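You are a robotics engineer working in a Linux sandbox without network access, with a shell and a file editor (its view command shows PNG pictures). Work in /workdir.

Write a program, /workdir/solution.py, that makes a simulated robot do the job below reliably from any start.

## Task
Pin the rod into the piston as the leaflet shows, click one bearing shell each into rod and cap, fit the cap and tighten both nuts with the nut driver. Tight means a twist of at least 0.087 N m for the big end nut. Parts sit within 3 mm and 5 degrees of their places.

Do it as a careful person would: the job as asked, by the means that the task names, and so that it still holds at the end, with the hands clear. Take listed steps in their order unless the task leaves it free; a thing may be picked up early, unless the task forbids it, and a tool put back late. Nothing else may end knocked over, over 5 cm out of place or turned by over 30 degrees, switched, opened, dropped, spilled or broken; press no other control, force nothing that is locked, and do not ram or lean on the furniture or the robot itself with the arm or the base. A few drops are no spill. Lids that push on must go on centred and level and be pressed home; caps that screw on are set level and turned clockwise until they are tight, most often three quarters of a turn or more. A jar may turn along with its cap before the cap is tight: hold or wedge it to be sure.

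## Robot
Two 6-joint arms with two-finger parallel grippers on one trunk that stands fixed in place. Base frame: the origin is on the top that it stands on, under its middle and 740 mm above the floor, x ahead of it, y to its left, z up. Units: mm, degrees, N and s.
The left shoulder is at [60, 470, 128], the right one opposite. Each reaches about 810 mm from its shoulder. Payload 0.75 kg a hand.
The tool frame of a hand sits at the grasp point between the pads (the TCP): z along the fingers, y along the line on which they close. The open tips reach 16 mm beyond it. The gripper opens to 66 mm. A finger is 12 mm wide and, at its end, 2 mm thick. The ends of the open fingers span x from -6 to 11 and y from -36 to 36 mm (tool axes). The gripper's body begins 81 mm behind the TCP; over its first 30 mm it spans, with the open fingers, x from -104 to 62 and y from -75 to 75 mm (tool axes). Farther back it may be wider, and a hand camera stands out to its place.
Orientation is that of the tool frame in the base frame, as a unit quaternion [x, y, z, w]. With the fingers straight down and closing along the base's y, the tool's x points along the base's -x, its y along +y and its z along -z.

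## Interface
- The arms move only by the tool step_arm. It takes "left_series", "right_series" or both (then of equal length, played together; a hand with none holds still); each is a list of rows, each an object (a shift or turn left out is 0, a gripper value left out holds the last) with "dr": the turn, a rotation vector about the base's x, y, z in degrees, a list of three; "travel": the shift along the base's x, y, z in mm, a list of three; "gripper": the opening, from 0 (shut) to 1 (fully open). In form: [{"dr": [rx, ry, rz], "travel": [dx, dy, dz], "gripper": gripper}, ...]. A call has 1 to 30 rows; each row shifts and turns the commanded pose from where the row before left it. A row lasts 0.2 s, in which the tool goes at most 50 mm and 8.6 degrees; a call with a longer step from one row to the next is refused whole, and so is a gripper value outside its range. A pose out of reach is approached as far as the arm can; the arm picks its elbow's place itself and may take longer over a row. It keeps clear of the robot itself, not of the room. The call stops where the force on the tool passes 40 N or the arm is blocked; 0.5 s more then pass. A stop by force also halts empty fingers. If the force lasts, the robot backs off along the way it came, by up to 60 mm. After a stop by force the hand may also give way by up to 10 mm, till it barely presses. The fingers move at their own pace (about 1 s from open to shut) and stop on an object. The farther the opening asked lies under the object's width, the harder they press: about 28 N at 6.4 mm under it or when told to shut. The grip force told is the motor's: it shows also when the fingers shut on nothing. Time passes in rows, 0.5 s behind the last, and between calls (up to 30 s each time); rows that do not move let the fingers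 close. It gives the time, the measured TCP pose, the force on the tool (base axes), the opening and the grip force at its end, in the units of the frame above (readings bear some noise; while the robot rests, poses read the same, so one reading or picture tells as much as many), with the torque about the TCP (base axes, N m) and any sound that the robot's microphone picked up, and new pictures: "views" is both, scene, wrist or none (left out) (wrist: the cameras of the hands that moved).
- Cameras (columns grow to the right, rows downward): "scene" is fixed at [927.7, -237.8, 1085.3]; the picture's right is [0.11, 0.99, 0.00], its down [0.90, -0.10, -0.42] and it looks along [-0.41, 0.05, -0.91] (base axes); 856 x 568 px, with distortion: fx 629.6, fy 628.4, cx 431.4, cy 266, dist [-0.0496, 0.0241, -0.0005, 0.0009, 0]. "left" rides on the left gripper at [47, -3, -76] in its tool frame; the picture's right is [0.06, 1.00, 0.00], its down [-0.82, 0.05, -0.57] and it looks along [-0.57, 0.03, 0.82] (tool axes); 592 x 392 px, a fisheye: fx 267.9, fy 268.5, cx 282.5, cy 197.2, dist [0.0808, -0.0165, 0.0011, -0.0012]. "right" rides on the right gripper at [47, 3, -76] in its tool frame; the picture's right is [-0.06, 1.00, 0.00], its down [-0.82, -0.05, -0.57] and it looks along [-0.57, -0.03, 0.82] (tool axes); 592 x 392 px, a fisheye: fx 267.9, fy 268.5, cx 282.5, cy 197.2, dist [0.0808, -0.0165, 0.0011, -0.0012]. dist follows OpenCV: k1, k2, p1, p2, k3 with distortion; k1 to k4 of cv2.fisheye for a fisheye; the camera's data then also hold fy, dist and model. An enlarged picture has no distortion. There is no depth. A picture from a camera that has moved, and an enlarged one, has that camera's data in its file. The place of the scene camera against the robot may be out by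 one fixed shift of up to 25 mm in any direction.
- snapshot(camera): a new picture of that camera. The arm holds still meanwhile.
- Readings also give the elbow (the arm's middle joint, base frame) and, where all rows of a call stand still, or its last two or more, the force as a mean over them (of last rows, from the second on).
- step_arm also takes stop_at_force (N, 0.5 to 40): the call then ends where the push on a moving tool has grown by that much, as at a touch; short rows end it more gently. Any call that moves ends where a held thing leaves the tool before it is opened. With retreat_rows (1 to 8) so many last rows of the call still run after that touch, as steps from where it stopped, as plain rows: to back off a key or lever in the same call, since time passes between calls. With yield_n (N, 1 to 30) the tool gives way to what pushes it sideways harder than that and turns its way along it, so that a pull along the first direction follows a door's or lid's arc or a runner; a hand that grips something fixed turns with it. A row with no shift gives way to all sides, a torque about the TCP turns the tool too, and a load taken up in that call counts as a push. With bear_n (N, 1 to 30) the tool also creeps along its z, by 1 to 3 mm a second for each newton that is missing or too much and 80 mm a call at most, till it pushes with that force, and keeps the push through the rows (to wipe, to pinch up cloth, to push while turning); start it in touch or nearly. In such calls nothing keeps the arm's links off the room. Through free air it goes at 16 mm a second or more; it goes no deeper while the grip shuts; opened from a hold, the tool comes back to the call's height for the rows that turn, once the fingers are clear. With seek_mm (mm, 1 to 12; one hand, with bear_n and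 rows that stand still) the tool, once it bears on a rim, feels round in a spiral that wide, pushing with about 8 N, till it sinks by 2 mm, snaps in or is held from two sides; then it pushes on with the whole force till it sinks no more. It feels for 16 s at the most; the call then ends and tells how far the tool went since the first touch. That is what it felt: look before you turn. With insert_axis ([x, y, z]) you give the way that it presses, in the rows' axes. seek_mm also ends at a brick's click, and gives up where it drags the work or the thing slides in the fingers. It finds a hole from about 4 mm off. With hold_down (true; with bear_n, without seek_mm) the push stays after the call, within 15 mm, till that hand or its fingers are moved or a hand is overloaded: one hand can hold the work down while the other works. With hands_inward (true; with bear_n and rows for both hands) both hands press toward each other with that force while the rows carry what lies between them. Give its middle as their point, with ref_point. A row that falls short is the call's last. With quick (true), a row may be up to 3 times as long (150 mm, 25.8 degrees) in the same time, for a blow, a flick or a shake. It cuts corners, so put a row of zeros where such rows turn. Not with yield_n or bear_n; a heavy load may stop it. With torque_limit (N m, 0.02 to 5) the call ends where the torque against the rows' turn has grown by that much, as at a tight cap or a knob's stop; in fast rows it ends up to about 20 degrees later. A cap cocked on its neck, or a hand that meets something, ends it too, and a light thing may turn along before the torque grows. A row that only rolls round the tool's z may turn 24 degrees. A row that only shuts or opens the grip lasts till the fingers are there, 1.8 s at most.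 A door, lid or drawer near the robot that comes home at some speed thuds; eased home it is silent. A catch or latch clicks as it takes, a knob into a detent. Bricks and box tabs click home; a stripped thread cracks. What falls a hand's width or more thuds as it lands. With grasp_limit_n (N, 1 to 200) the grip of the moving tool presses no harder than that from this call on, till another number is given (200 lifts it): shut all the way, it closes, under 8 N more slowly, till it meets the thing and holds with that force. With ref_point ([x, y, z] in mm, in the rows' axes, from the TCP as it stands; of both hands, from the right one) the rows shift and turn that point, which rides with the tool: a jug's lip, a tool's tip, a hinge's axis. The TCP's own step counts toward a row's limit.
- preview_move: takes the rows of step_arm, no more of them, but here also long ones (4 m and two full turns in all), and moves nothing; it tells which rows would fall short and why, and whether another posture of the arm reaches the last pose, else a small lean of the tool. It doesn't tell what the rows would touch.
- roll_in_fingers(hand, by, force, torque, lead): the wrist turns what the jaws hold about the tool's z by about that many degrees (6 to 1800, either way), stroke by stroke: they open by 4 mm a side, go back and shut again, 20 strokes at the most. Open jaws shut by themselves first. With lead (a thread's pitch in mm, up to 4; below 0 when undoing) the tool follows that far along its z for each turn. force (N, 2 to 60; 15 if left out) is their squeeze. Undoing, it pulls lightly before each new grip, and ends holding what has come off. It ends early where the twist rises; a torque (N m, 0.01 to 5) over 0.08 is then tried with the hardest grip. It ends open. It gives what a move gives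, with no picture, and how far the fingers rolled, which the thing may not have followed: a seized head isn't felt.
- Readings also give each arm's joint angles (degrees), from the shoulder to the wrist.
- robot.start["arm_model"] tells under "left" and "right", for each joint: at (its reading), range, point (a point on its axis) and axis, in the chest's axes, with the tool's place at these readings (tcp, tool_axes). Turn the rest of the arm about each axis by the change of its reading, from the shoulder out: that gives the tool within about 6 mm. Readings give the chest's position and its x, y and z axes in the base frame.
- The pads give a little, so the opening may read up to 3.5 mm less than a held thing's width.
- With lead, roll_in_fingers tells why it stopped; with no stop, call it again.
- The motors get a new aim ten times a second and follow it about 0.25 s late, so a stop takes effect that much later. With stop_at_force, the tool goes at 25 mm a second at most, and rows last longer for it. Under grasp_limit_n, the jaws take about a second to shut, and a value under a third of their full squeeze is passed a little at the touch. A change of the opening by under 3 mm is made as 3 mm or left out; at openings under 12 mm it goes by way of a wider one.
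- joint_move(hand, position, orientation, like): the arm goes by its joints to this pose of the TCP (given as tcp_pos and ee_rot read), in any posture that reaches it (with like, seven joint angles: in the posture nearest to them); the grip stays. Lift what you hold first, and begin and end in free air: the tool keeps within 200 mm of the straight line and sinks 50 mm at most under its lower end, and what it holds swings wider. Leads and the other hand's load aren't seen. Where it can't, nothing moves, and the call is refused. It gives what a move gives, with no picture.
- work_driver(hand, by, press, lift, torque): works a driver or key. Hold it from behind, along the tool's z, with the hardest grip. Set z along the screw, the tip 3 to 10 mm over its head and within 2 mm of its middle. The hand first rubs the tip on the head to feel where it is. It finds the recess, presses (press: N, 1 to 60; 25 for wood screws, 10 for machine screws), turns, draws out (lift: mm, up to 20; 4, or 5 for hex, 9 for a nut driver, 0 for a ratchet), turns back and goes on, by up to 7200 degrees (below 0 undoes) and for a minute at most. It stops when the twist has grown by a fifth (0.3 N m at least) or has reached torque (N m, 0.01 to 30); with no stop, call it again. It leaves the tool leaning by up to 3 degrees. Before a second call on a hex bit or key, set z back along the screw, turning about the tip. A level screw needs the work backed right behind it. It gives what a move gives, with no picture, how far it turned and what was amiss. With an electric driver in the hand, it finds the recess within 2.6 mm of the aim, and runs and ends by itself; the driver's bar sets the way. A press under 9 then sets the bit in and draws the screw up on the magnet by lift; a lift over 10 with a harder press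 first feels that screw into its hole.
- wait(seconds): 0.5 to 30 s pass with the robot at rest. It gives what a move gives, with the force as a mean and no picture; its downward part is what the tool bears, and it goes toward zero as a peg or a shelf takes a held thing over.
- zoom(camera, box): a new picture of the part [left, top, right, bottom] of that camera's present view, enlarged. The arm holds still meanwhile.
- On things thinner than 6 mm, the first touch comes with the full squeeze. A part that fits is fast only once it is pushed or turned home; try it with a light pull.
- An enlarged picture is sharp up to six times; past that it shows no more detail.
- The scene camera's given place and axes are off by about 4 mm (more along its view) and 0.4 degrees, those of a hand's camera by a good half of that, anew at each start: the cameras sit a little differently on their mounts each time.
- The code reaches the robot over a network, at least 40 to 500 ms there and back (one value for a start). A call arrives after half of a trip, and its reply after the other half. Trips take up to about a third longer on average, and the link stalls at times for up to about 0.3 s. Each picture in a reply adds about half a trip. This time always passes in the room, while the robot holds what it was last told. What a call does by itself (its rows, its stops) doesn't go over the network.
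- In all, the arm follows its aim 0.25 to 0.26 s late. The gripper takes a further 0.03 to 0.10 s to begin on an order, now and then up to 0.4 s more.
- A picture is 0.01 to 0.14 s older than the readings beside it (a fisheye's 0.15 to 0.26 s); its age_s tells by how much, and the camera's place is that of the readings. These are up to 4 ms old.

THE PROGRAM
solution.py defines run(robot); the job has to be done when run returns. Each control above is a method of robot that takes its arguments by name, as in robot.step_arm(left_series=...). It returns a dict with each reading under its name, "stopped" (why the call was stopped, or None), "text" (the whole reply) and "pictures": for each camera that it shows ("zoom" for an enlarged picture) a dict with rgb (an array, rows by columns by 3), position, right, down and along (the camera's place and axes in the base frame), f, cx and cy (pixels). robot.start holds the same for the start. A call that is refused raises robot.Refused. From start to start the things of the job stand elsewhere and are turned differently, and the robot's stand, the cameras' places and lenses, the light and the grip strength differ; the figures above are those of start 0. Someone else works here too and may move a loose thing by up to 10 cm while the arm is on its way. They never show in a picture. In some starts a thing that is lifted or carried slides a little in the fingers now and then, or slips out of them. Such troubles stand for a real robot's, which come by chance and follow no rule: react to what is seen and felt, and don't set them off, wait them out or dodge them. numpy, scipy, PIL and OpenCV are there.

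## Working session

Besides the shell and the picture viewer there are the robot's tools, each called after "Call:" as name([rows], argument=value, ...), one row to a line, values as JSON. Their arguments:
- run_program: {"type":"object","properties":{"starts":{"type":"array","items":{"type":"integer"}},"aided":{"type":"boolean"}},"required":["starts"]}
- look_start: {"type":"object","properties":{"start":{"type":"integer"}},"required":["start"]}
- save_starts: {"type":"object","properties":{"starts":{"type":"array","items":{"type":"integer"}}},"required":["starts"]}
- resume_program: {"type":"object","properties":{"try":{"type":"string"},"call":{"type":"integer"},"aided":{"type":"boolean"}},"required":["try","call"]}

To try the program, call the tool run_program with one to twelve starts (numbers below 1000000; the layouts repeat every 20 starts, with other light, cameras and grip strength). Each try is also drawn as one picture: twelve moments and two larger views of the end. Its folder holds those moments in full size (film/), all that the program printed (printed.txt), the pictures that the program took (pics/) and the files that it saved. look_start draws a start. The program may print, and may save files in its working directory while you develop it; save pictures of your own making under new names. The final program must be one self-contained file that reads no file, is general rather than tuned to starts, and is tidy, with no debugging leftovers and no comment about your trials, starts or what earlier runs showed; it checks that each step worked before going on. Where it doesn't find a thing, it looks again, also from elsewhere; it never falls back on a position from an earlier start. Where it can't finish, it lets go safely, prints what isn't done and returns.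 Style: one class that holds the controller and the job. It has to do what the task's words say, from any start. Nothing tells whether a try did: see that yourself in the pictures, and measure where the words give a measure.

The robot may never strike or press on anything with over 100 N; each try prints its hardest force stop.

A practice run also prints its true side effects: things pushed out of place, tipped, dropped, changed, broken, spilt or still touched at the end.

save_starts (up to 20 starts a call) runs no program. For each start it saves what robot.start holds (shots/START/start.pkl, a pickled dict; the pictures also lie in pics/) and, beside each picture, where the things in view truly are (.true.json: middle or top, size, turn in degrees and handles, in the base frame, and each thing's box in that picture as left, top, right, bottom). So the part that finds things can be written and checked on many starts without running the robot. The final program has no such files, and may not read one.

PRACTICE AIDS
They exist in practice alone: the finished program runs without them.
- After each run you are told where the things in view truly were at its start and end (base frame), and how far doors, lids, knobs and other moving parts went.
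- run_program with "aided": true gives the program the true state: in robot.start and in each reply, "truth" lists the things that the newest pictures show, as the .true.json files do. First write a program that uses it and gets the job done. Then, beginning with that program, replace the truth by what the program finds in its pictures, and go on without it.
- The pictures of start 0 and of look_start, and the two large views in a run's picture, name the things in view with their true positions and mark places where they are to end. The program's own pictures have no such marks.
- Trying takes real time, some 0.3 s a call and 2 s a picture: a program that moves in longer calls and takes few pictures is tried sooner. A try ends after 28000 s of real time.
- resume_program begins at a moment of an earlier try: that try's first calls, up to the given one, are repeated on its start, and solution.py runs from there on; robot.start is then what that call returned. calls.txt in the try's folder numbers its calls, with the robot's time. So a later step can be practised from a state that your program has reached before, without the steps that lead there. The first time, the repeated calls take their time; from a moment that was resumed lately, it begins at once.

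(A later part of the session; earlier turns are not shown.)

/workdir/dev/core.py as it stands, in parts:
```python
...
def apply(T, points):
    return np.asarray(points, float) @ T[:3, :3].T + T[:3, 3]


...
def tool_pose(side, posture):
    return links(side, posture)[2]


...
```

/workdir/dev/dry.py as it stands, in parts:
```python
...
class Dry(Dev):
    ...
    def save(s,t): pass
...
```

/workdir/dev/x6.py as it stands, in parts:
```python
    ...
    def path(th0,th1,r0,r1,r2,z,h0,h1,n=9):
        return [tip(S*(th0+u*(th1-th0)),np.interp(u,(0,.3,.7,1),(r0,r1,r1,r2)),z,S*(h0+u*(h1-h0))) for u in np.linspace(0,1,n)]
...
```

```bash
cd /workdir; sed -n 1,130p src/e_job.py
```

```text
# ---------------------------------------------------------------- the job

NUTS = ("nut 1", "nut 2")
PARTS = ("piston", "rod", "pin", "cap", "shell 1", "shell 2", "driver", *NUTS)
HOME_DOUBTS = {"piston": spread((0.3, 0.3, 0.1), (0.1, 0.1, 1)), "rod": spread((0.7, 0.7, 0.2), (0.4, 0.4, 1.5)),
               "pin": spread((1.5, 0.2, 0.2), (0.01, 0.2, 0.2)), "cap": spread((0.8, 0.8, 0.2), (1, 0.3, 1.5)),
               "shell 1": spread((0.8, 0.3, 0.3), (6, 1, 1)), "shell 2": spread((0.8, 0.3, 0.3), (6, 1, 1)),
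               "driver": spread((0.5, 0.5, 0.1), (0.7, 0.7, 5))}
ARM_DOUBTS = {"base": spread((15, 15, 3), (0.4, 0.4, 1)), "joints": spread((1, 0.6, 0.6), (3.5, 2.2, 3.5)),
              "rest": spread(0.4, (0.17, 0.17, 0.3)), "camera": spread(2.2, 0.2)}
PARKING = {"left": np.array([-25.0, -20, 90, 0, 100, 0]), "right": np.array([25.0, -20, 90, 0, 100, 0])}
LEAST_MOVES = np.array([0.12, 0.15, 0.25, 0.45, 0.3, 0.45])
MOVE_NOISE = spread(0.45, 0.13)
FRICTION_DOUBT = np.diag([0.01, 0.04, 0.04, 0.04, 0.04, 0.04, 0.03, 0.05, 0.06, 0.04, 0.04, 0.04]) ** 2
LIMIT = 60  # what costs more than this is not tried
TWIST_GRIP = 10  # N; on the six-sided handle this carries well over the twist that makes a nut tight
HALVES, SIXTHS, WITHIN_SIXTH = spin(2, [0, 180]), spin(2, range(0, 360, 60)), spin(2, np.arange(-30, 30, 7.5))
FINGERTIPS = np.array([PAD + [0, 8, 0], PAD - [0, 8, 0], PAD - 15 * Z])


class Unfinished(Exception):
    """A step could not be done."""


class Missing(Unfinished):
    """A part has been looked for everywhere in vain."""


def hand_poses(point, tilt, heading, roll=0, depth=5):
    """Poses of the tool whose pads have the point so deep between them, for each tilt from straight down."""
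    out = spin(2, heading) @ spin(1, 180 - np.asarray(tilt, float)) @ spin(2, roll) @ pose(depth * Z - PAD)
    out[..., :3, 3] += point
    return out


def grips(width, gap, points, tilts, headings, depth=3, turns=(np.eye(4),), mirror=False, avoid=None, rolls=(0, 180),
          cost=0, final=False):
    """Ways to hold a thing, in its own frame: how wide it is there, how far to open and the poses of the tool.

    Those that come near the boxes to avoid cost more. A final grip can put the thing in its place.
    """
    poses = np.array([hand_poses(*choice, depth) for choice in itertools.product(points, tilts, headings, rolls)])
    if mirror:
        poses = np.r_[poses, np.diag([1, -1, 1, 1]) @ poses @ np.diag([1, -1, 1, 1])]
    poses = (np.reshape(turns, (-1, 1, 4, 4)) @ poses).reshape(-1, 4, 4)
    room = np.full(len(poses), 2)
    if avoid is not None:
        room = clearance(poses, hand_body(gap), obstacles([(np.eye(4), avoid)]), 2)
    return Record(width=width, gap=gap, depth=depth, final=final, poses=poses, costs=cost + short_of(room, 2, 0.6))


def only(grip, poses, costs):
    """The same kind of grip at just these poses."""
    return Record(**dict(vars(grip), poses=poses, costs=costs))


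def handling(name, boxes):
    """How a part is handled: its final grips, and the relay grips that get it from where it lies into one of those.

    A part with rests is put down in one of them in between; the others pass from hand to hand, leaning so far.
    """
    final, relay = functools.partial(grips, final=True), grips
    lean, rests, lying = 180, [], HALVES @ inv(ON_SIDE)
    if name == "piston":
        finals = [final(4.2, 12, [(-16.8, -28.3, 61.5)], (50, 52, 54, 56), [-29], 3, HALVES, True, rolls=[0])]
        relays = [*finals, relay(58, 66, [(0, -9, 56)], range(-20, 71, 10), [90], 3, HALVES, cost=1),
                  relay(18, 29, [(x, -9, 56) for x in (-20, 20)], range(0, 51, 10), [90], 3, HALVES,
                        avoid=boxes, cost=5)]
        rests = RESTS["piston"]
    elif name == "rod":
        finals = [final(21, 30, [(0, 0, z) for z in (-56, -63, -70, -84)], [*range(45, 81, 5), *range(90, 131, 10)],
                        (0, 180), avoid=boxes)]
        relays = [relay(20, 29, [(0, -7, -30), (0, -14, -27)], range(10, 41, 5), [90], 4, HALVES, avoid=boxes), *finals]
        lean = 10
    elif name == "pin":
        rolls, leans = spin(0, range(0, 360, 30)), spin(0, range(-20, 21, 5))[:, None] @ HALVES
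        finals = [final(18, 25, [(23.5, 0, 0)], range(20, 56, 5), [180], 5.5, rolls)]
        relays = [relay(18, 25, [(0, 0, 0), (3, 0, 0)], range(5, 46, 5), [0], depth, leans, cost=6 - depth)
                  for depth in (6, 3)]
        relays += [relay(18, 25, [(-22, 0, 0)], range(20, 56, 10), [0], 5.5, rolls),
                   relay(56, 64, [(0, 0, 0)], range(0, 56, 5), (90, -90), 3, cost=3)]
        lean = 90
    elif name == "cap":
        finals = [final(20, 30, [(0, -28.5, -12)], range(-30, 211, 5), [90], 3, HALVES, avoid=boxes)]
        relays = [*finals, relay(24, 34, [(-12, y, 2) for y in (-31, 31)], range(0, 51, 10), (90, -90), 3, lying)]
    elif name == "driver":
        flats, corners, turns = SIXTHS, spin(2, 30) @ SIXTHS, spin(2, range(0, 360, 15))
        finals = [final(30.5, 44, [(0, 0, 52), (0, 0, 58)], (55, 60, 65), [0], 9, faces, rolls=[0], cost=cost)
                  for faces, cost in ((flats, 0), (corners, 8))]
        relays = [relay(30.5, gap, [(0, 0, 54), (0, 0, 84)], range(50, 131, 16), [0], depth, turns, cost=8 - depth)
                  for gap, depth in ((44, 8), (38, 3.5))]
        lean = 40
    elif name in NUTS:
        finals = [final(10, 18, [(0, 0, 7)], (44, 46, 48), [90], 2, SIXTHS, rolls=[0])]
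        relays = [relay(10, 18, [(0, 0, 7)], range(0, 46, 5), [90], 2, SIXTHS),
                  relay(11.5, 19, [(0, 0, 5)], (40, 45, 50), [0], 0, HALVES, cost=5),
                  relay(9, 17, [(4.5, 0, 2)], range(0, 46, 5), (90, -90), 2, inv(ON_SIDE))]
        rests = RESTS["nut"]
    else:
        finals = [final(20.4, 30, [(0, -21.1, -2.5)], range(0, 76, 5), [90], 3.5, HALVES),
                  final(47, 53, [(x, 0, -2) for x in (-4, -8)], range(10, 61, 5), [0], 3.5, HALVES)]
        relays = [*finals, relay(20.4, 30, [(0, 0, -22.3)], range(130, 231, 10), [90], 6),
                  relay(2.5, 14, [(-22.3, 0, 4)], range(0, 51, 10), (90, -90), 3,
                        spin(0, range(-60, 61, 20))[:, None] @ lying)]
        lean = 60
    return Record(finals=finals, relays=relays, lean=lean, rests=[T for T, _ in rests])


def pokes(point, way, tilts, headings):
    """Ways to press on a point of a thing with the shut fingertips, whose foremost corner then lies there."""
    out = grips(0, 0, [(0, 0, 0)], tilts, headings, -0.7)
    corners = out.poses[:, :3, 0] * 4.9
    out.poses[:, :3, 3] += point - corners * np.sign(corners @ way)[:, None]
    return out


def slanted_poses(place, gap, angles):
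    """For rows of heading, tilt, side tilt and roll, the tool's poses round a nut, just clear of the ground."""
    out = spin(2, angles[:, 0]) @ spin(1, 180 - angles[:, 1]) @ spin(0, angles[:, 2]) @ spin(2, angles[:, 3])
    up = out[:, 2, :3]
    out[:, :3, 3] = place - np.einsum("nij,nj->ni", out[:, :3, :3], PAD - 1.5 * Z - 4 * up * X)
    out[:, 2, 3] = place[2] + 1.3 - (up * (PAD - np.sign(up) * [4.9, gap / 2 + 0.4, 0])).sum(1)
    return out


def skewed_poses(poses, depth, angles):
    """These poses of the tool, turned between the pads by rows of angles: about the vertical, then its own y and x."""
    out = poses @ pose(PAD - depth * Z) @ spin(1, angles[:, 1]) @ spin(0, angles[:, 2])
```

```bash
cd /workdir; cat /tmp/p52.py; grep -n "def move" -A16 dev/dv.py; grep -n "def lift" -A8 dev/dv.py; grep -n "def loft" -A28 src/a_geometry.py; sed -n '/=== STEP clicking a shell into the rod/,/=== STEP clicking a shell into the cap/p' runs/068_start53/log.txt | tail -32 | cut -c1-220
```

```text
import sys; sys.path.insert(0,'/workdir/dev')
from off import *
run,a,b=sys.argv[1],int(sys.argv[2]),int(sys.argv[3])
f=open(f'/workdir/runs/{run}/moves.pkl','rb')
while True:
    try: m=pickle.load(f)
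    except EOFError: break
    if a<=m['n']<=b:
        s=m['side']; e=apply(tool_pose(s,m['q']),PAD)-apply(tool_pose(s,m['aim']),PAD)
        print(m['n'],'mv',m['moves'].round(2),'err',(m['q']-m['aim']).round(2),'xyz',e.round(1),'play',m['play'].round(2),'' if m['push'] is None else 'PUSH')
        q=m['q']
print(q)
47:    def move(s,side,goal,push=None):
48-        a=s.arms[side]; aim=s.posture(side,goal); moves=aim-a.posture
49-        r=super().move(side,goal,push)
50-        if push is not None and np.any(push): s.log('   push',push,'miss',s.miss(side,goal,PAD),'at',apply(s.things[side].pose,PAD),'F',r[side+'_ft_force'])
51-        with open('moves.pkl','ab') as f: pickle.dump(dict(n=s.robot.n-1,side=side,aim=aim,moves=moves,push=push,cmd=posture_for(side,a.command),q=a.posture,bias=a.bias,play=a.play,held=[n for n in PARTS if n in s.things and s.holder(n)==side]),f)
52-        return r
53-    def choose(s,name,*a,**o):
54-        t=time.process_time(); c=super().choose(name,*a,**o)
55-        if c is None: s.log('choose',name,'NONE 0.0',f'{time.process_time()-t:.1f}s'); return c
56-        s.log('choose',name,c.side[0]+(c.go.func.__name__[0] if c.go else 'd'),round(float(c.costs.min()),1),c.grip.width,describe(s.where(name)@c.grip.poses[c.costs.argmin()]),f'{time.process_time()-t:.1f}s'); return c
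57-    def advance(s,name,T,way,*a,**o):
58-        r=super().advance(name,T,way,*a,**o); s.log('advance',name,'to',T[:3,3],'short %.1f'%r,'off',twist_of(inv(T)@s.where(name))); return r
59-    def travel(s,side,goal,*a,**o):
60-        t=time.process_time(); n=s.robot.n; super().travel(side,goal,*a,**o); s.log('travel',side,describe(s.things[side].pose),f'{time.process_time()-t:.1f}s')
61-    def save(s,tag):
62-        d={k:v for k,v in vars(s).items() if k not in('robot','reply','models','last_fit','handling')}
63-        pickle.dump(d,open(f'ck_{tag}.pkl','wb')); s.log('checkpoint',tag)
89:def loft(rings, step=1.5, bare=(), crease=24):
90-    """A solid through rings of corners: its faces as triangles and points along its edges.
91-
92-    Rings listed in bare give no edges; edges flatter than crease degrees count as outline only.
93-    """
94-    rings = np.array(rings, float)
95-    along = rings[-1].mean(0) - rings[0].mean(0)
96-    middle = rings[len(rings) // 2]
97-    if np.cross(middle, np.roll(middle, -1, 0)).sum(0) @ along < 0:
98-        rings = rings[:, ::-1]
99-    ahead = np.roll(rings, -1, 1)
100-    sides = unit(np.cross(ahead[1:] - rings[:-1], rings[1:] - ahead[:-1]))
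101-    count = rings.shape[1]
102-    ends = [sign * unit(np.cross(rings[k], ahead[k]).sum(0)) for k, sign in ((0, -1), (-1, 1))]
103-    normals = np.concatenate([[np.tile(ends[0], (count, 1))], sides, [np.tile(ends[1], (count, 1))]])
104-    hubs = [np.tile(rings[k].mean(0), (count, 1)) for k in (0, -1)]
105-    triangles = np.concatenate([
106-        np.stack([rings[:-1], ahead[:-1], ahead[1:]], 2).reshape(-1, 3, 3),
107-        np.stack([rings[:-1], ahead[1:], rings[1:]], 2).reshape(-1, 3, 3),
108-        np.stack([hubs[0], ahead[0], rings[0]], 1), np.stack([hubs[1], rings[-1], ahead[-1]], 1)])
109-    facing = np.concatenate([sides.reshape(-1, 3)] * 2 + [normals[0], normals[-1]])
110-    shown = [k for k in range(len(rings)) if k not in bare]
111-    edges = np.concatenate([
112-        np.stack([rings, ahead, normals[:-1], normals[1:]], 2)[shown].reshape(-1, 4, 3),
113-        np.stack([rings[:-1], rings[1:], sides, np.roll(sides, 1, 1)], 2).reshape(-1, 4, 3)])
114-    return edge_points(edges, step, crease, triangles, facing)
115-
116-
117-def edge_points(edges, step, crease, triangles=np.zeros((0, 3, 3)), facing=np.zeros((0, 3))):
```

```bash
cd /workdir; cat > /tmp/p53.py <<'E'
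import sys,glob; sys.path.insert(0,'/workdir/dev')
from off import *
def load(run):
    f=open(run+'/moves.pkl','rb'); out=[]
    while True:
        try: out.append(pickle.load(f))
        except EOFError: return out
mode=sys.argv[1]
for run in sorted(glob.glob('/workdir/runs/06[678]_start*')):
    try: M=load(run)
    except Exception as e: continue
    line=[]
    for i,m in enumerate(M):
        s=m['side']; e=lambda m: apply(tool_pose(m['side'],m['q']),PAD)-apply(tool_pose(m['side'],m['aim']),PAD)
        if mode=='lift' and m['held'] and m['push'] is not None and not np.any(m['push']) and not M[i-1]['held']:
            seq=[]
            for k in M[i:i+5]:
                if k['n']-m['n']!=len(seq): break
                seq.append('%.1f'%-e(k)[2])
            line.append(m['held'][0][:3]+':'+','.join(seq))
        if mode=='press' and not m['held'] and m['push'] is not None and abs(m['push'][2]+8)<1e-6:
            seq=[]
            for k in M[i-1:i+6]:
                if k['push'] is None: break
                x=e(k); seq.append('(%.1f %.1f %.1f)'%tuple(x))
            line.append('\n     '+''.join(seq))
    print(run[-11:],' '.join(line))
E
python /tmp/p53.py lift; python /tmp/p53.py press
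```

```text
66_start136 pis:0.5,-0.3,0.6,0.2,0.0 pis:1.2,0.3,0.3 pis:0.2,0.2,-0.3 rod:1.0,0.4,0.5,0.4 pin:-0.2,0.9,-0.1 she:0.9,0.1,0.0 she:0.8,0.3,-0.9 cap:0.6,0.2,-1.0,0.1 nut:1.0,0.7,0.3,1.0 nut:0.7,-0.3,0.7 nut:1.6,1.4,1.7,1.4 nut:0.4,-0.0,-0.1 dri:1.1,0.7,0.6,-0.2 dri:3.9,6.7,-5.2 dri:-0.0,1.3
066_start41 pis:2.8,1.9,0.1,-0.9,-0.5 pis:-0.0,0.1 pis:-0.3,0.5,-0.0 rod:0.9,1.8,-1.2,0.8 pin:0.3,0.3,-1.5 she:1.1,0.6,0.1 she:0.7,-0.6,0.5 cap:0.9,-0.1,0.7,0.1 nut:0.1,1.1,0.0 nut:0.7,0.8,0.1 dri:1.8,0.9,0.3,-0.7 dri:4.3,6.6,-3.7 dri:1.7,1.8,-1.5
066_start43 pis:2.1,0.8,-0.1,-0.2,0.1 pis:-0.6,-0.2,-0.2 rod:1.6,1.3,0.8,1.0 pin:-1.3,0.6,0.4 she:0.4,0.4,-0.5 she:-2.1,-0.3,0.3
066_start48 pis:3.0,0.8,0.4,-0.2,0.2 pis:-0.1,-0.3,0.0 rod:-0.7,0.9,0.4,1.1 pin:1.8,1.5,-0.5 she:0.8,0.6,0.3 she:0.3,-0.2,2.8 cap:-0.5,-0.3,-0.0,-0.2 nut:-0.4,0.1,0.1 nut:0.7,-0.0,0.4 dri:0.7,0.7,-0.2,-0.1 dri:0.1,-0.0 dri:4.7,0.6,1.9
066_start52 pis:2.9,1.8,-0.3,0.2,-1.1 pis:2.2,1.6,-0.6,-0.3,-0.5 pis:0.6,-0.1,-0.2 rod:-3.2,1.2,0.8,0.7 pin:2.4,0.6,1.2 she:1.4,0.7,-1.2 she:0.8,-0.3,0.2 she:1.0,0.2,0.0 cap:1.2,0.2,-0.2,0.9 nut:0.5,0.0,-0.1 nut:1.3,0.6,-0.1 dri:1.7,1.1,-0.1,0.1 dri:-0.7,-0.3 dri:0.2,0.7
066_start54 pis:-0.5,0.9,-0.1,-0.0,-0.2 pis:-0.5,-0.6,0.7 rod:1.0,0.7,0.3,0.5 pin:-0.3,-0.2,-0.4 she:0.6,0.8,-0.0 she:1.1,0.1,0.6 cap:0.8,0.7,0.0,-0.1 nut:0.1,-0.0,-0.2 nut:-1.4,-0.7,-0.6 nut:-1.4,0.1,-0.4 dri:0.6,-0.2,-0.2,-0.3 dri:-0.1,-0.1 dri:4.5,0.5,-0.4
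066_start57 pis:2.5,2.0,-0.3,-0.1,-0.1 pis:1.3,0.7,-2.3 rod:1.2,2.0,0.3,-0.4 pin:1.0,0.5,-1.7 she:0.3,0.7,0.2 she:-0.1,0.1,0.3 cap:1.3,-0.9,1.3,0.7 nut:0.3,0.6,-0.6 nut:1.2,0.4,-0.0 nut:0.4,0.3,-0.1 dri:0.9,-0.5,0.8,-0.1 dri:3.7,-0.0,-1.1 dri:4.7,8.1,-1.4
066_start65 pis:2.1,0.6,0.2,-0.7,0.3 pis:0.1,-0.2,-0.3 rod:1.0,-0.5,1.0,1.0 pin:0.4,-0.6,0.0 she:-0.3,-0.2,-1.7 she:0.9,0.0,-0.4 cap:0.9,-0.2,0.1,0.1 nut:-0.2,0.0,-0.1 nut:-0.3,-0.6,-0.8 nut:-0.5,0.1,-0.6 dri:0.6,0.6,-0.1,0.4 dri:1.5,1.5,1.1 dri:4.8,0.2,1.2
067_start40 pis:2.6,1.1,0.4,0.6,-0.4 pis:0.1,0.2,-0.3 rod:-0.3,2.1,0.1,-0.5 pin:-2.5,0.6,0.5 she:0.0,-1.5,-0.4 she:-0.1,-0.7,0.6 cap:1.7,0.7,-0.1,0.0 nut:0.4,0.2,-0.2 nut:1.3,0.0,-0.0 dri:0.3,0.8,0.1,-0.4 dri:1.2,0.1,-0.3 dri:4.7,6.7,6.6
067_start42 pis:2.0,-6.1 pis:1.9,2.8,-2.4,-0.0,-0.4 pis:0.8,0.5,-0.5 rod:-0.3,1.7,-0.1,0.7 pin:1.9,0.5,-0.6 she:0.2,0.2,0.2 she:-0.8,1.3,0.3 cap:1.1,-0.1,0.3,-0.1 nut:0.9,0.3,0.2 nut:-0.2,-0.5,-0.6 nut:0.2,-0.3,0.1 dri:0.7,0.8,-0.2,-0.4 dri:3.1,1.7,-0.1
067_start44 pis:1.4,0.6,-0.4,0.0,0.1 pis:0.5,0.1,-0.1 rod:1.4,2.6,0.3,-0.3 pin:-2.9,-3.9,1.3 she:0.1,0.6,-0.6 she:1.0,-1.7,2.0 cap:1.3,0.9,-0.1,-0.1 nut:0.4,0.2,-0.0 nut:-0.3,0.3,-0.5 dri:1.7,0.8,0.3,0.4 dri:0.2,0.6 dri:4.5,-1.4,0.9
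067_start46 pis:1.8,0.8,-1.3,-0.1,0.0 pis:0.5,0.2,-0.5 rod:1.9,2.0,0.7,0.7 pin:-1.2,1.2,0.1 she:0.7,-0.1,-0.1 she:0.9,-0.1,-0.2 cap:0.8,0.3,-0.0,-0.2 nut:-0.0,-0.7,0.2 nut:1.6,1.1,-0.4 nut:0.7,1.3,-0.4 dri:1.9,1.4,0.5,0.3 dri:4.2,4.2,-3.0 dri:3.6,-0.3,-0.5
067_start49 pis:3.1,2.0,-0.2,-0.3,-0.1 pis:0.7,-0.2,0.2 rod:0.3,1.7,-0.8,0.2 pin:0.1,-2.0,1.6 she:0.0,0.2,-0.0 she:0.3,2.0,0.6 cap:0.7,0.7,-0.6,-0.0 nut:1.3,0.5,1.0 nut:0.0,-0.5,-0.1 dri:1.4,0.1,0.6,0.3 dri:1.8,1.0,-1.0 dri:4.8,8.4,10.5
067_start51 pis:1.7,1.6,-1.7,-1.2,-0.3 pis:0.3,0.4,-0.4 rod:1.0,0.2,-0.3,0.2 pin:1.1,-0.5,0.1 she:0.3,-0.1,-0.1 she:0.3,0.4,0.3 cap:0.3,0.6,-0.8,0.0 nut:1.0,-1.7,-0.9,-0.9 nut:-0.5,-1.5,1.4 nut:0.1,0.1,-0.8 nut:0.5,0.5,-0.2 dri:1.4,0.9,0.0,-0.4 dri:2.1,-0.2,-0.9 dri:-0.8,0.3
067_start63 pis:1.7,0.6,0.7,0.0,0.2 pis:-0.6,-0.4,-0.6 rod:0.6,1.1,0.5,0.1 pin:0.9,1.2,-1.4 she:0.6,0.1,-0.3 she:-0.6,-0.1,0.4 cap:1.2,0.4,-0.0,0.4 nut:0.4,-0.1,-0.4 nut:0.5,-0.1,-0.2 nut:0.1,-0.4,0.1 dri:0.3,0.5,-0.1,-0.1 dri:-0.7,-1.3 dri:0.5,1.2
067_start72 pis:2.1,1.1,-0.7,0.2,-0.1 pis:0.3,0.1,-0.4 rod:-1.0,2.5,0.5,0.7 pin:-2.0,1.1,-0.4 she:0.2,1.4,-0.0 she:-0.4,-0.8,0.5 cap:0.7,-0.3,-0.0,-0.1 nut:0.5,-0.8,1.4 nut:-0.1,0.5,0.2,0.0 nut:-0.0,-0.5,0.2 dri:1.3,0.5,0.1,-0.2 dri:0.4,-0.2 dri:1.0,0.6,-0.2 dri:4.9,-1.3,-0.3
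068_start53 pis:3.3,1.0,-0.4,-0.5,-0.1 pis:-0.2,-0.1,-0.2 rod:2.0,1.2,-0.1,0.7 pin:0.8,0.5,-1.2 she:0.7,1.2,-0.9 she:0.4,-0.6,0.4 cap:-0.0,-0.1,-1.5,0.5 nut:-0.5,0.1,-0.1 nut:-0.1,-0.3,-0.2 dri:0.6,0.3,-0.8,0.9 dri:-0.6,1.6 dri:0.3,0.7
068_start58 pis:0.8,1.3,-0.6,0.3,-0.6 pis:0.4,0.0,0.0 rod:-0.3,1.7,0.2,0.3 pin:-2.9,0.9,0.3 she:0.1,0.3,-0.2
068_start59 pis:2.1,0.2,2.9,-1.4,0.2 pis:1.0,0.0,-0.1 rod:-0.2,1.7,0.3,1.0 pin:2.0,0.6,0.4
068_start60 pis:3.5,1.7,0.5,-0.1,0.3 pis:1.1,-0.1,0.4 rod:-0.7,0.6,0.2,0.2 pin:-1.3,0.1,0.7 she:0.8,-0.6,0.4 she:-0.0,0.7,-1.0 she:-1.1,1.4,0.8 cap:1.0,0.1,-1.3 cap:0.8,0.9,-0.4,-0.1 nut:0.1,-0.1,-0.6 nut:-0.0,-0.2,-0.3 dri:1.7,0.9,1.1,-0.1 dri:0.7,0.3 dri:4.8,8.1,9.1
068_start61 pis:1.6,2.5,-1.9,0.3,-0.3 pis:-0.2,0.5,-0.2 rod:0.4,1.7,0.4,-0.2 pin:-2.0,-2.7,3.1 she:1.2,-0.4,1.1 she:2.3,1.2,-1.8 cap:1.2,0.4,0.5,-0.4 nut:-1.6,-0.0,-0.2 nut:0.3,0.2,0.4 dri:1.9,0.8,1.2,0.6 dri:0.5,1.0 dri:3.3,0.3,-0.1
068_start62 pis:2.6,2.2,0.2,-1.0,0.5 pis:0.8,-0.3,0.4 rod:-1.3,0.7,0.3,0.5 pin:-1.5,0.2,0.5 she:1.2,1.7,0.2 she:1.0,1.1,-0.1 cap:0.3,-0.2,0.1 cap:-1.1,-0.1,-0.3,-0.4 nut:1.4,0.7,-0.5 nut:0.2,-0.4,0.6 nut:-0.2,0.1,-0.4 dri:1.4,0.6,0.2,-0.2 dri:-0.0,1.2 dri:2.8,-0.6,0.8
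068_start67 pis:2.5,1.5,-0.5,-0.2,-0.3 pis:1.3,0.3,0.3 rod:-1.7,2.1,-0.0,-0.1 pin:0.4,0.1,-0.0 she:0.8,1.0,-0.0 she:2.1,1.5,0.7 cap:1.2,-0.5,0.4,0.0 cap:0.7,-2.1 cap:1.0,-0.2,0.0 nut:-0.2,0.0,-1.4 nut:-4.1,-1.2,-2.2,-0.7 nut:0.4,-0.3,0.0 nut:0.8,0.9,-0.5 dri:0.9,-0.3,0.1,-0.4
068_start70 pis:1.7,7.0,9.9 pis:1.5,-3.5,1.9 pis:3.0,1.6,8.8 pis:2.0,6.3 pis:4.0,5.1,13.6 pis:0.4,1.3,0.0 pis:2.4,3.3,15.7
66_start136 
     (-1.1 -1.8 3.2)(-1.1 -1.6 2.7)(-0.1 -0.9 2.6)(-0.4 -1.7 1.5) 
     (0.2 0.7 2.2)(0.1 0.5 1.7)(0.1 0.5 1.7)(0.2 0.3 1.6)(0.1 0.2 0.3)
066_start41 
     (0.5 0.9 3.3)(0.5 0.3 2.5)(0.6 0.3 2.1)(0.5 0.6 1.1) 
     (0.8 0.0 2.7)(0.8 0.2 2.4)(0.6 -0.1 1.9)(0.3 0.1 1.0)
066_start43 
     (0.5 0.2 3.3)(0.6 1.1 2.8)(1.1 0.6 2.6)(-1.0 -0.6 2.6)(0.7 0.1 1.5)
066_start48 
     (0.3 0.4 2.9)(1.0 0.2 2.6)(-0.8 -0.1 2.2)(0.5 0.4 1.3) 
     (0.3 0.0 2.4)(0.3 0.0 2.0)(0.3 -0.2 1.6)(-0.1 0.3 0.7)
066_start52 
     (1.1 0.4 3.5)(0.1 0.8 3.0)(0.2 0.6 2.6)(0.4 0.7 1.4) 
     (0.4 -0.5 2.3)(0.8 -0.5 1.8)(0.8 -0.5 1.5)(0.0 -0.3 0.6)
066_start54 
     (1.3 0.4 3.1)(1.5 0.4 2.2)(-1.1 -0.4 2.4)(0.4 0.7 0.8) 
     (1.2 -0.3 2.4)(0.9 -0.4 1.6)(0.8 -0.3 1.5)(0.7 -0.5 0.7)
066_start57 
     (-0.2 1.2 2.8)(0.4 0.1 2.5)(0.9 -0.0 2.2)(0.8 -0.1 1.2) 
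     (0.3 0.5 2.3)(0.9 -0.2 1.7)(0.9 -0.2 1.4)(0.4 0.2 0.9)
066_start65 
     (0.6 0.3 2.8)(1.5 -0.1 2.6)(1.3 -0.2 2.2)(0.5 -0.0 1.0) 
     (0.5 -0.5 2.1)(0.5 -0.5 1.7)(0.4 -0.4 1.5)(0.0 -0.3 0.3)
067_start40 
     (0.6 -0.3 3.2)(-0.6 0.0 2.7)(-0.1 -0.5 2.4)(1.3 -0.6 2.1)(-1.9 -0.0 1.1) 
     (0.4 -0.4 2.0)(0.6 -0.5 1.6)(0.7 -0.2 1.3)(0.3 -0.3 0.3)
067_start42 
     (0.8 0.7 3.3)(0.2 0.9 2.6)(1.0 0.8 2.2)(-2.3 0.8 2.4)(-1.2 1.5 1.0) 
     (0.7 -0.0 3.0)(0.9 -0.1 2.5)(1.0 -0.7 1.6)(0.5 -0.1 2.4)(0.2 -0.1 1.0)
067_start44 
     (0.7 0.3 3.4)(0.6 0.3 2.4)(-0.1 0.7 2.4)(0.3 1.5 1.3) 
     (0.4 -0.2 2.6)(0.5 -0.2 2.1)(0.6 -0.2 2.0)(0.2 -0.0 0.8)
067_start46 
     (0.2 -0.2 3.3)(0.7 -0.2 2.6)(0.9 0.1 2.4)(0.1 0.9 1.3) 
     (0.7 -0.2 2.3)(0.8 -0.4 1.8)(0.6 -0.6 1.3)(0.3 -0.3 0.5)
067_start49 
     (1.0 0.5 3.2)(1.3 0.5 2.5)(-0.8 -1.3 2.4)(2.4 -1.2 1.3) 
     (0.4 -0.8 2.4)(0.4 -0.7 1.9)(0.6 -1.0 1.5)(0.1 -0.6 1.7)(0.0 -0.6 0.6)
067_start51 
     (1.1 0.5 2.6)(0.6 -0.3 2.3)(0.9 0.3 1.3) 
     (0.0 -0.7 1.8)(-0.0 -0.7 1.5)(0.2 -0.8 0.9)(-0.2 -0.6 1.3)(-0.5 -0.8 0.1)
067_start63 
     (0.9 0.7 3.1)(0.5 -0.0 2.5)(0.8 0.1 2.5)(0.4 0.1 1.1) 
     (0.5 -0.5 2.5)(0.7 -0.5 2.1)(0.9 -0.6 1.8)(0.3 -0.3 0.8)
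067_start72 
     (0.2 0.6 3.2)(0.4 0.9 2.7)(0.5 0.3 2.2)(0.3 0.2 1.0) 
     (0.3 -0.2 2.7)(0.7 -0.4 2.2)(0.7 -0.3 2.0)(-0.0 -0.5 1.0)
068_start53 
     (0.9 0.1 3.3)(1.0 -0.1 3.1)(1.8 1.3 2.8)(2.4 1.6 1.7) 
     (0.5 -0.2 2.4)(0.5 -0.3 2.0)(0.7 -0.3 1.6)(0.3 -0.1 0.9)
068_start58 
     (1.2 1.1 2.8)(-3.2 2.4 2.6)(-1.7 3.6 2.1)(-4.9 4.0 2.3)(-13.9 10.0 -8.0)(-14.0 10.0 -8.0)
068_start59 
068_start60 
     (1.2 -0.3 3.1)(-0.6 -0.8 2.8)(-0.4 -0.3 2.2)(0.0 -0.6 1.3) 
     (0.2 -0.1 2.3)(0.3 -0.2 1.8)(1.0 -0.5 1.0)(0.2 -0.1 1.7)(-0.5 -0.5 0.3)
068_start61 
     (0.1 0.1 3.4)(1.5 0.2 2.6)(1.4 0.2 2.4)(1.6 0.2 2.2)(-0.5 -0.3 1.2) 
     (0.6 -0.1 2.9)(0.7 -0.2 2.4)(0.9 0.2 1.9)(0.1 -0.1 1.1)
068_start62 
     (0.6 0.3 3.0)(1.2 -0.0 2.7)(-1.0 -0.5 2.6)(1.1 -0.3 1.6) 
     (0.4 -0.3 2.1)(0.4 -0.3 1.6)(0.2 -0.5 1.5)(-0.0 -0.3 0.5)
068_start67 
     (0.7 0.2 3.7)(2.3 -0.0 2.8)(1.0 0.8 1.7) 
     (0.6 -0.0 2.4)(1.2 -0.3 2.1)(0.8 -0.0 0.8)
068_start70 
```

```bash
cd /workdir; python - <<'E'
from PIL import Image
import glob
a=Image.open('runs/068_start60/look_1079_left.jpg'); print(a.size)
w,h=a.size
c1=a.crop((int(w*0.19),int(h*0.08),int(w*0.33),int(h*0.36))).resize((560,560),Image.LANCZOS)
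c2=a.crop((int(w*0.69),int(h*0.08),int(w*0.83),int(h*0.36))).resize((560,560),Image.LANCZOS)
fs=sorted(glob.glob('runs/068_start67/look_*_scene.jpg'))[-12:]
print(fs)
b=Image.open(fs[2]); print(b.size)
b=b.resize((1120,int(1120*b.size[1]/b.size[0])))
m=Image.new('RGB',(1120,560+b.size[1])); m.paste(c1,(0,0)); m.paste(c2,(560,0)); m.paste(b,(0,560)); m.save('pics/m.png')
E
sed -n 117,148p src/a_geometry.py; sed -n 174,200p src/a_geometry.py; sed -n 1,75p src/c_fit.py
```

```text
(1184, 592)
['runs/068_start67/look_1682_scene.jpg', 'runs/068_start67/look_1688_scene.jpg', 'runs/068_start67/look_1693_scene.jpg', 'runs/068_start67/look_1707_scene.jpg', 'runs/068_start67/look_1712_scene.jpg', 'runs/068_start67/look_1718_scene.jpg', 'runs/068_start67/look_1723_scene.jpg', 'runs/068_start67/look_1729_scene.jpg', 'runs/068_start67/look_1734_scene.jpg', 'runs/068_start67/look_1744_scene.jpg', 'runs/068_start67/look_1749_scene.jpg', 'runs/068_start67/look_1757_scene.jpg']
(1712, 569)
def edge_points(edges, step, crease, triangles=np.zeros((0, 3, 3)), facing=np.zeros((0, 3))):
    """A shape from edges given as start, end and the normals of the two faces that meet there."""
    counts = np.maximum(1, np.round(np.linalg.norm(edges[:, 1] - edges[:, 0], axis=1) / step)).astype(int)
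    a, b, left, right = np.repeat(edges, counts, 0).transpose(1, 0, 2)
    share = np.concatenate([(np.arange(n) + 0.5) / n for n in counts])[:, None]
    return Record(points=a + (b - a) * share, tangents=unit(b - a), left=left, right=right,
                  sharp=(left * right).sum(1) < np.cos(np.radians(crease)),
                  triangles=triangles, facing=facing)


def lift(outline, axis, height):
    """Flat corners as points in the plane at this height along axis 0, 1 or 2."""
    return np.insert(np.asarray(outline, float), axis, height, axis=1)


def prism(outline, axis, low, high, **options):
    return loft([lift(outline, axis, low), lift(outline, axis, high)], **options)


def rectangle(u0, u1, v0, v1):
    return np.array([(u0, v0), (u1, v0), (u1, v1), (u0, v1)], float)


def block(x0, x1, y0, y1, z0, z1, **options):
    return prism(rectangle(x0, x1, y0, y1), 2, z0, z1, **options)


def arc(radius, start=0, end=360, count=32, centre=(0, 0)):
    angles = np.radians(np.linspace(start, end, count, endpoint=abs(end - start) < 360))
    return np.c_[np.cos(angles), np.sin(angles)] * radius + centre


def trimmed(shape, keep):
    """The same solid with only some of its edge points."""
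    return Record(**{key: value if key in ("triangles", "facing") else value[keep]
                     for key, value in vars(shape).items()})


# ---------------------------------------------------------------- pictures

def camera_pose(picture):
    T = frame(picture["position"], picture["right"], picture["down"], picture["along"])
    u, _, v = np.linalg.svd(T[:3, :3])
    T[:3, :3] = u @ v
    return T


def project(picture, points):
    """Pixels of points given in the camera's axes."""
    points = np.asarray(points, float).reshape(-1, 3)
    depth = np.maximum(points[:, 2:], 1e-3)
    flat = points[:, :2] / depth
    k = picture.get("dist")
    if picture.get("model") == "fisheye":
        r = np.maximum(np.linalg.norm(flat, axis=1, keepdims=True), 1e-9)
        a = np.arctan(r)
        flat = flat / r * a * (1 + k[0] * a ** 2 + k[1] * a ** 4 + k[2] * a ** 6 + k[3] * a ** 8)
    elif k is not None:
        r2 = np.minimum((flat ** 2).sum(1, keepdims=True), 2.0)


# ---------------------------------------------------------------- fitting things to pictures
# Things form a tree: each has a pose in the frame of its parent (None is the world) and a shape. A view
# is a picture with the name of what carries its camera and the camera's pose on that.

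def lineage(things, name):
    return [] if name is None else [name] + lineage(things, things[name].parent)


def world_pose(things, name):
    return functools.reduce(np.matmul, [things[n].pose for n in lineage(things, name)[::-1]], np.eye(4))


def spread(shift, turn):
    """A covariance from the doubts in mm and in degrees, each one number or three."""
    return np.diag(np.r_[np.broadcast_to(shift, 3), np.broadcast_to(turn, 3)].astype(float) ** 2)


def carried(T):
    """The matrix that turns a small twist in a frame into the same move, told in the frame T of it."""
    R = T[:3, :3].T
    out = np.kron(np.eye(2), R)
    out[:3, 3:] = R @ np.cross(np.eye(3), T[:3, 3]).T * np.pi / 180
    return out


def edge_rows(views, things, free, used, spacing):
    """For each view, the model edges it should show, how they move with the free things and how far off they may be."""
    names = [name for name in things if things[name].shape is not None]
    places = {name: world_pose(things, name) for name in things}
    out = []
    for view in views:
        camera = places[view.carrier] @ view.mount
        bodies = [(things[n].shape if n in used else blind(things[n].shape), places[n]) for n in names]
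        rows = []
        for name, index in zip(names, visible_edges(view.picture, camera, bodies, spacing)):
            if not len(index):
                continue
            shape, L = things[name].shape, inv(camera) @ places[name]
            pixels, normals = edge_pixels(view.picture, L, shape, index)
            local, points = apply(L, shape.points[index]), apply(places[name], shape.points[index])
            slope = np.stack([((project(view.picture, local + 0.01 * e) - pixels) * normals).sum(1) * 100
                              for e in camera[:3, :3]], 1)
            J = [np.zeros((len(index), 0))]
            for mover in free:
                sign = (mover in lineage(things, name)) - (mover in lineage(things, view.carrier))
                R, arm = places[mover][:3, :3], points - places[mover][:3, 3]
                J += [sign * slope @ R, sign * np.cross(arm, slope) @ R * np.pi / 180]
            rows.append((pixels, normals, np.concatenate(J, 1), np.full(len(index), name, object),
                         np.maximum(0.17 * np.linalg.norm(slope, axis=1), 1.3)))
        if rows:
            out.append((view.picture, *map(np.concatenate, zip(*rows))))
    return out


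def edge_evidence(rows, reach):
    """The edges found near the model's: offsets, how good each is, the Jacobian, the owners and the tolerances."""
    found = [edge_candidates(*row[:3], reach, 3 + reach // 8) for row in rows]
    offsets, strength = map(np.concatenate, zip(*found))
    quality = np.minimum(strength / 3.5, 1) ** 2 * (strength / np.maximum(strength.max(1, keepdims=True), 1e-6)) ** 0.3
    return offsets, quality, *map(np.concatenate, list(zip(*rows))[3:])


def settle_on_edges(offsets, quality, J, starts, widths, pull, stiffness):
    """Robust fits from several starts at once, against a prior at pull: moves, scores and precisions."""
    x, every = starts, np.arange(len(J))
    outer = (J[:, :, None] * J[:, None, :]).reshape(len(J), -1)
    offsets, quality = offsets.astype(np.float32), quality.astype(np.float32)
    for share in (0.5, 0.3, 0.2, 0.12, 0.07, 0.03, 0, 0):
        scale = np.maximum(share * widths, 1.1).astype(np.float32)
        miss = (offsets - (x @ J.T).astype(np.float32)[:, :, None]) / scale[:, None]
        weight = quality / (1 + miss * miss) ** 2
        chosen = weight.argmax(2)
        weight = weight.max(2)
```

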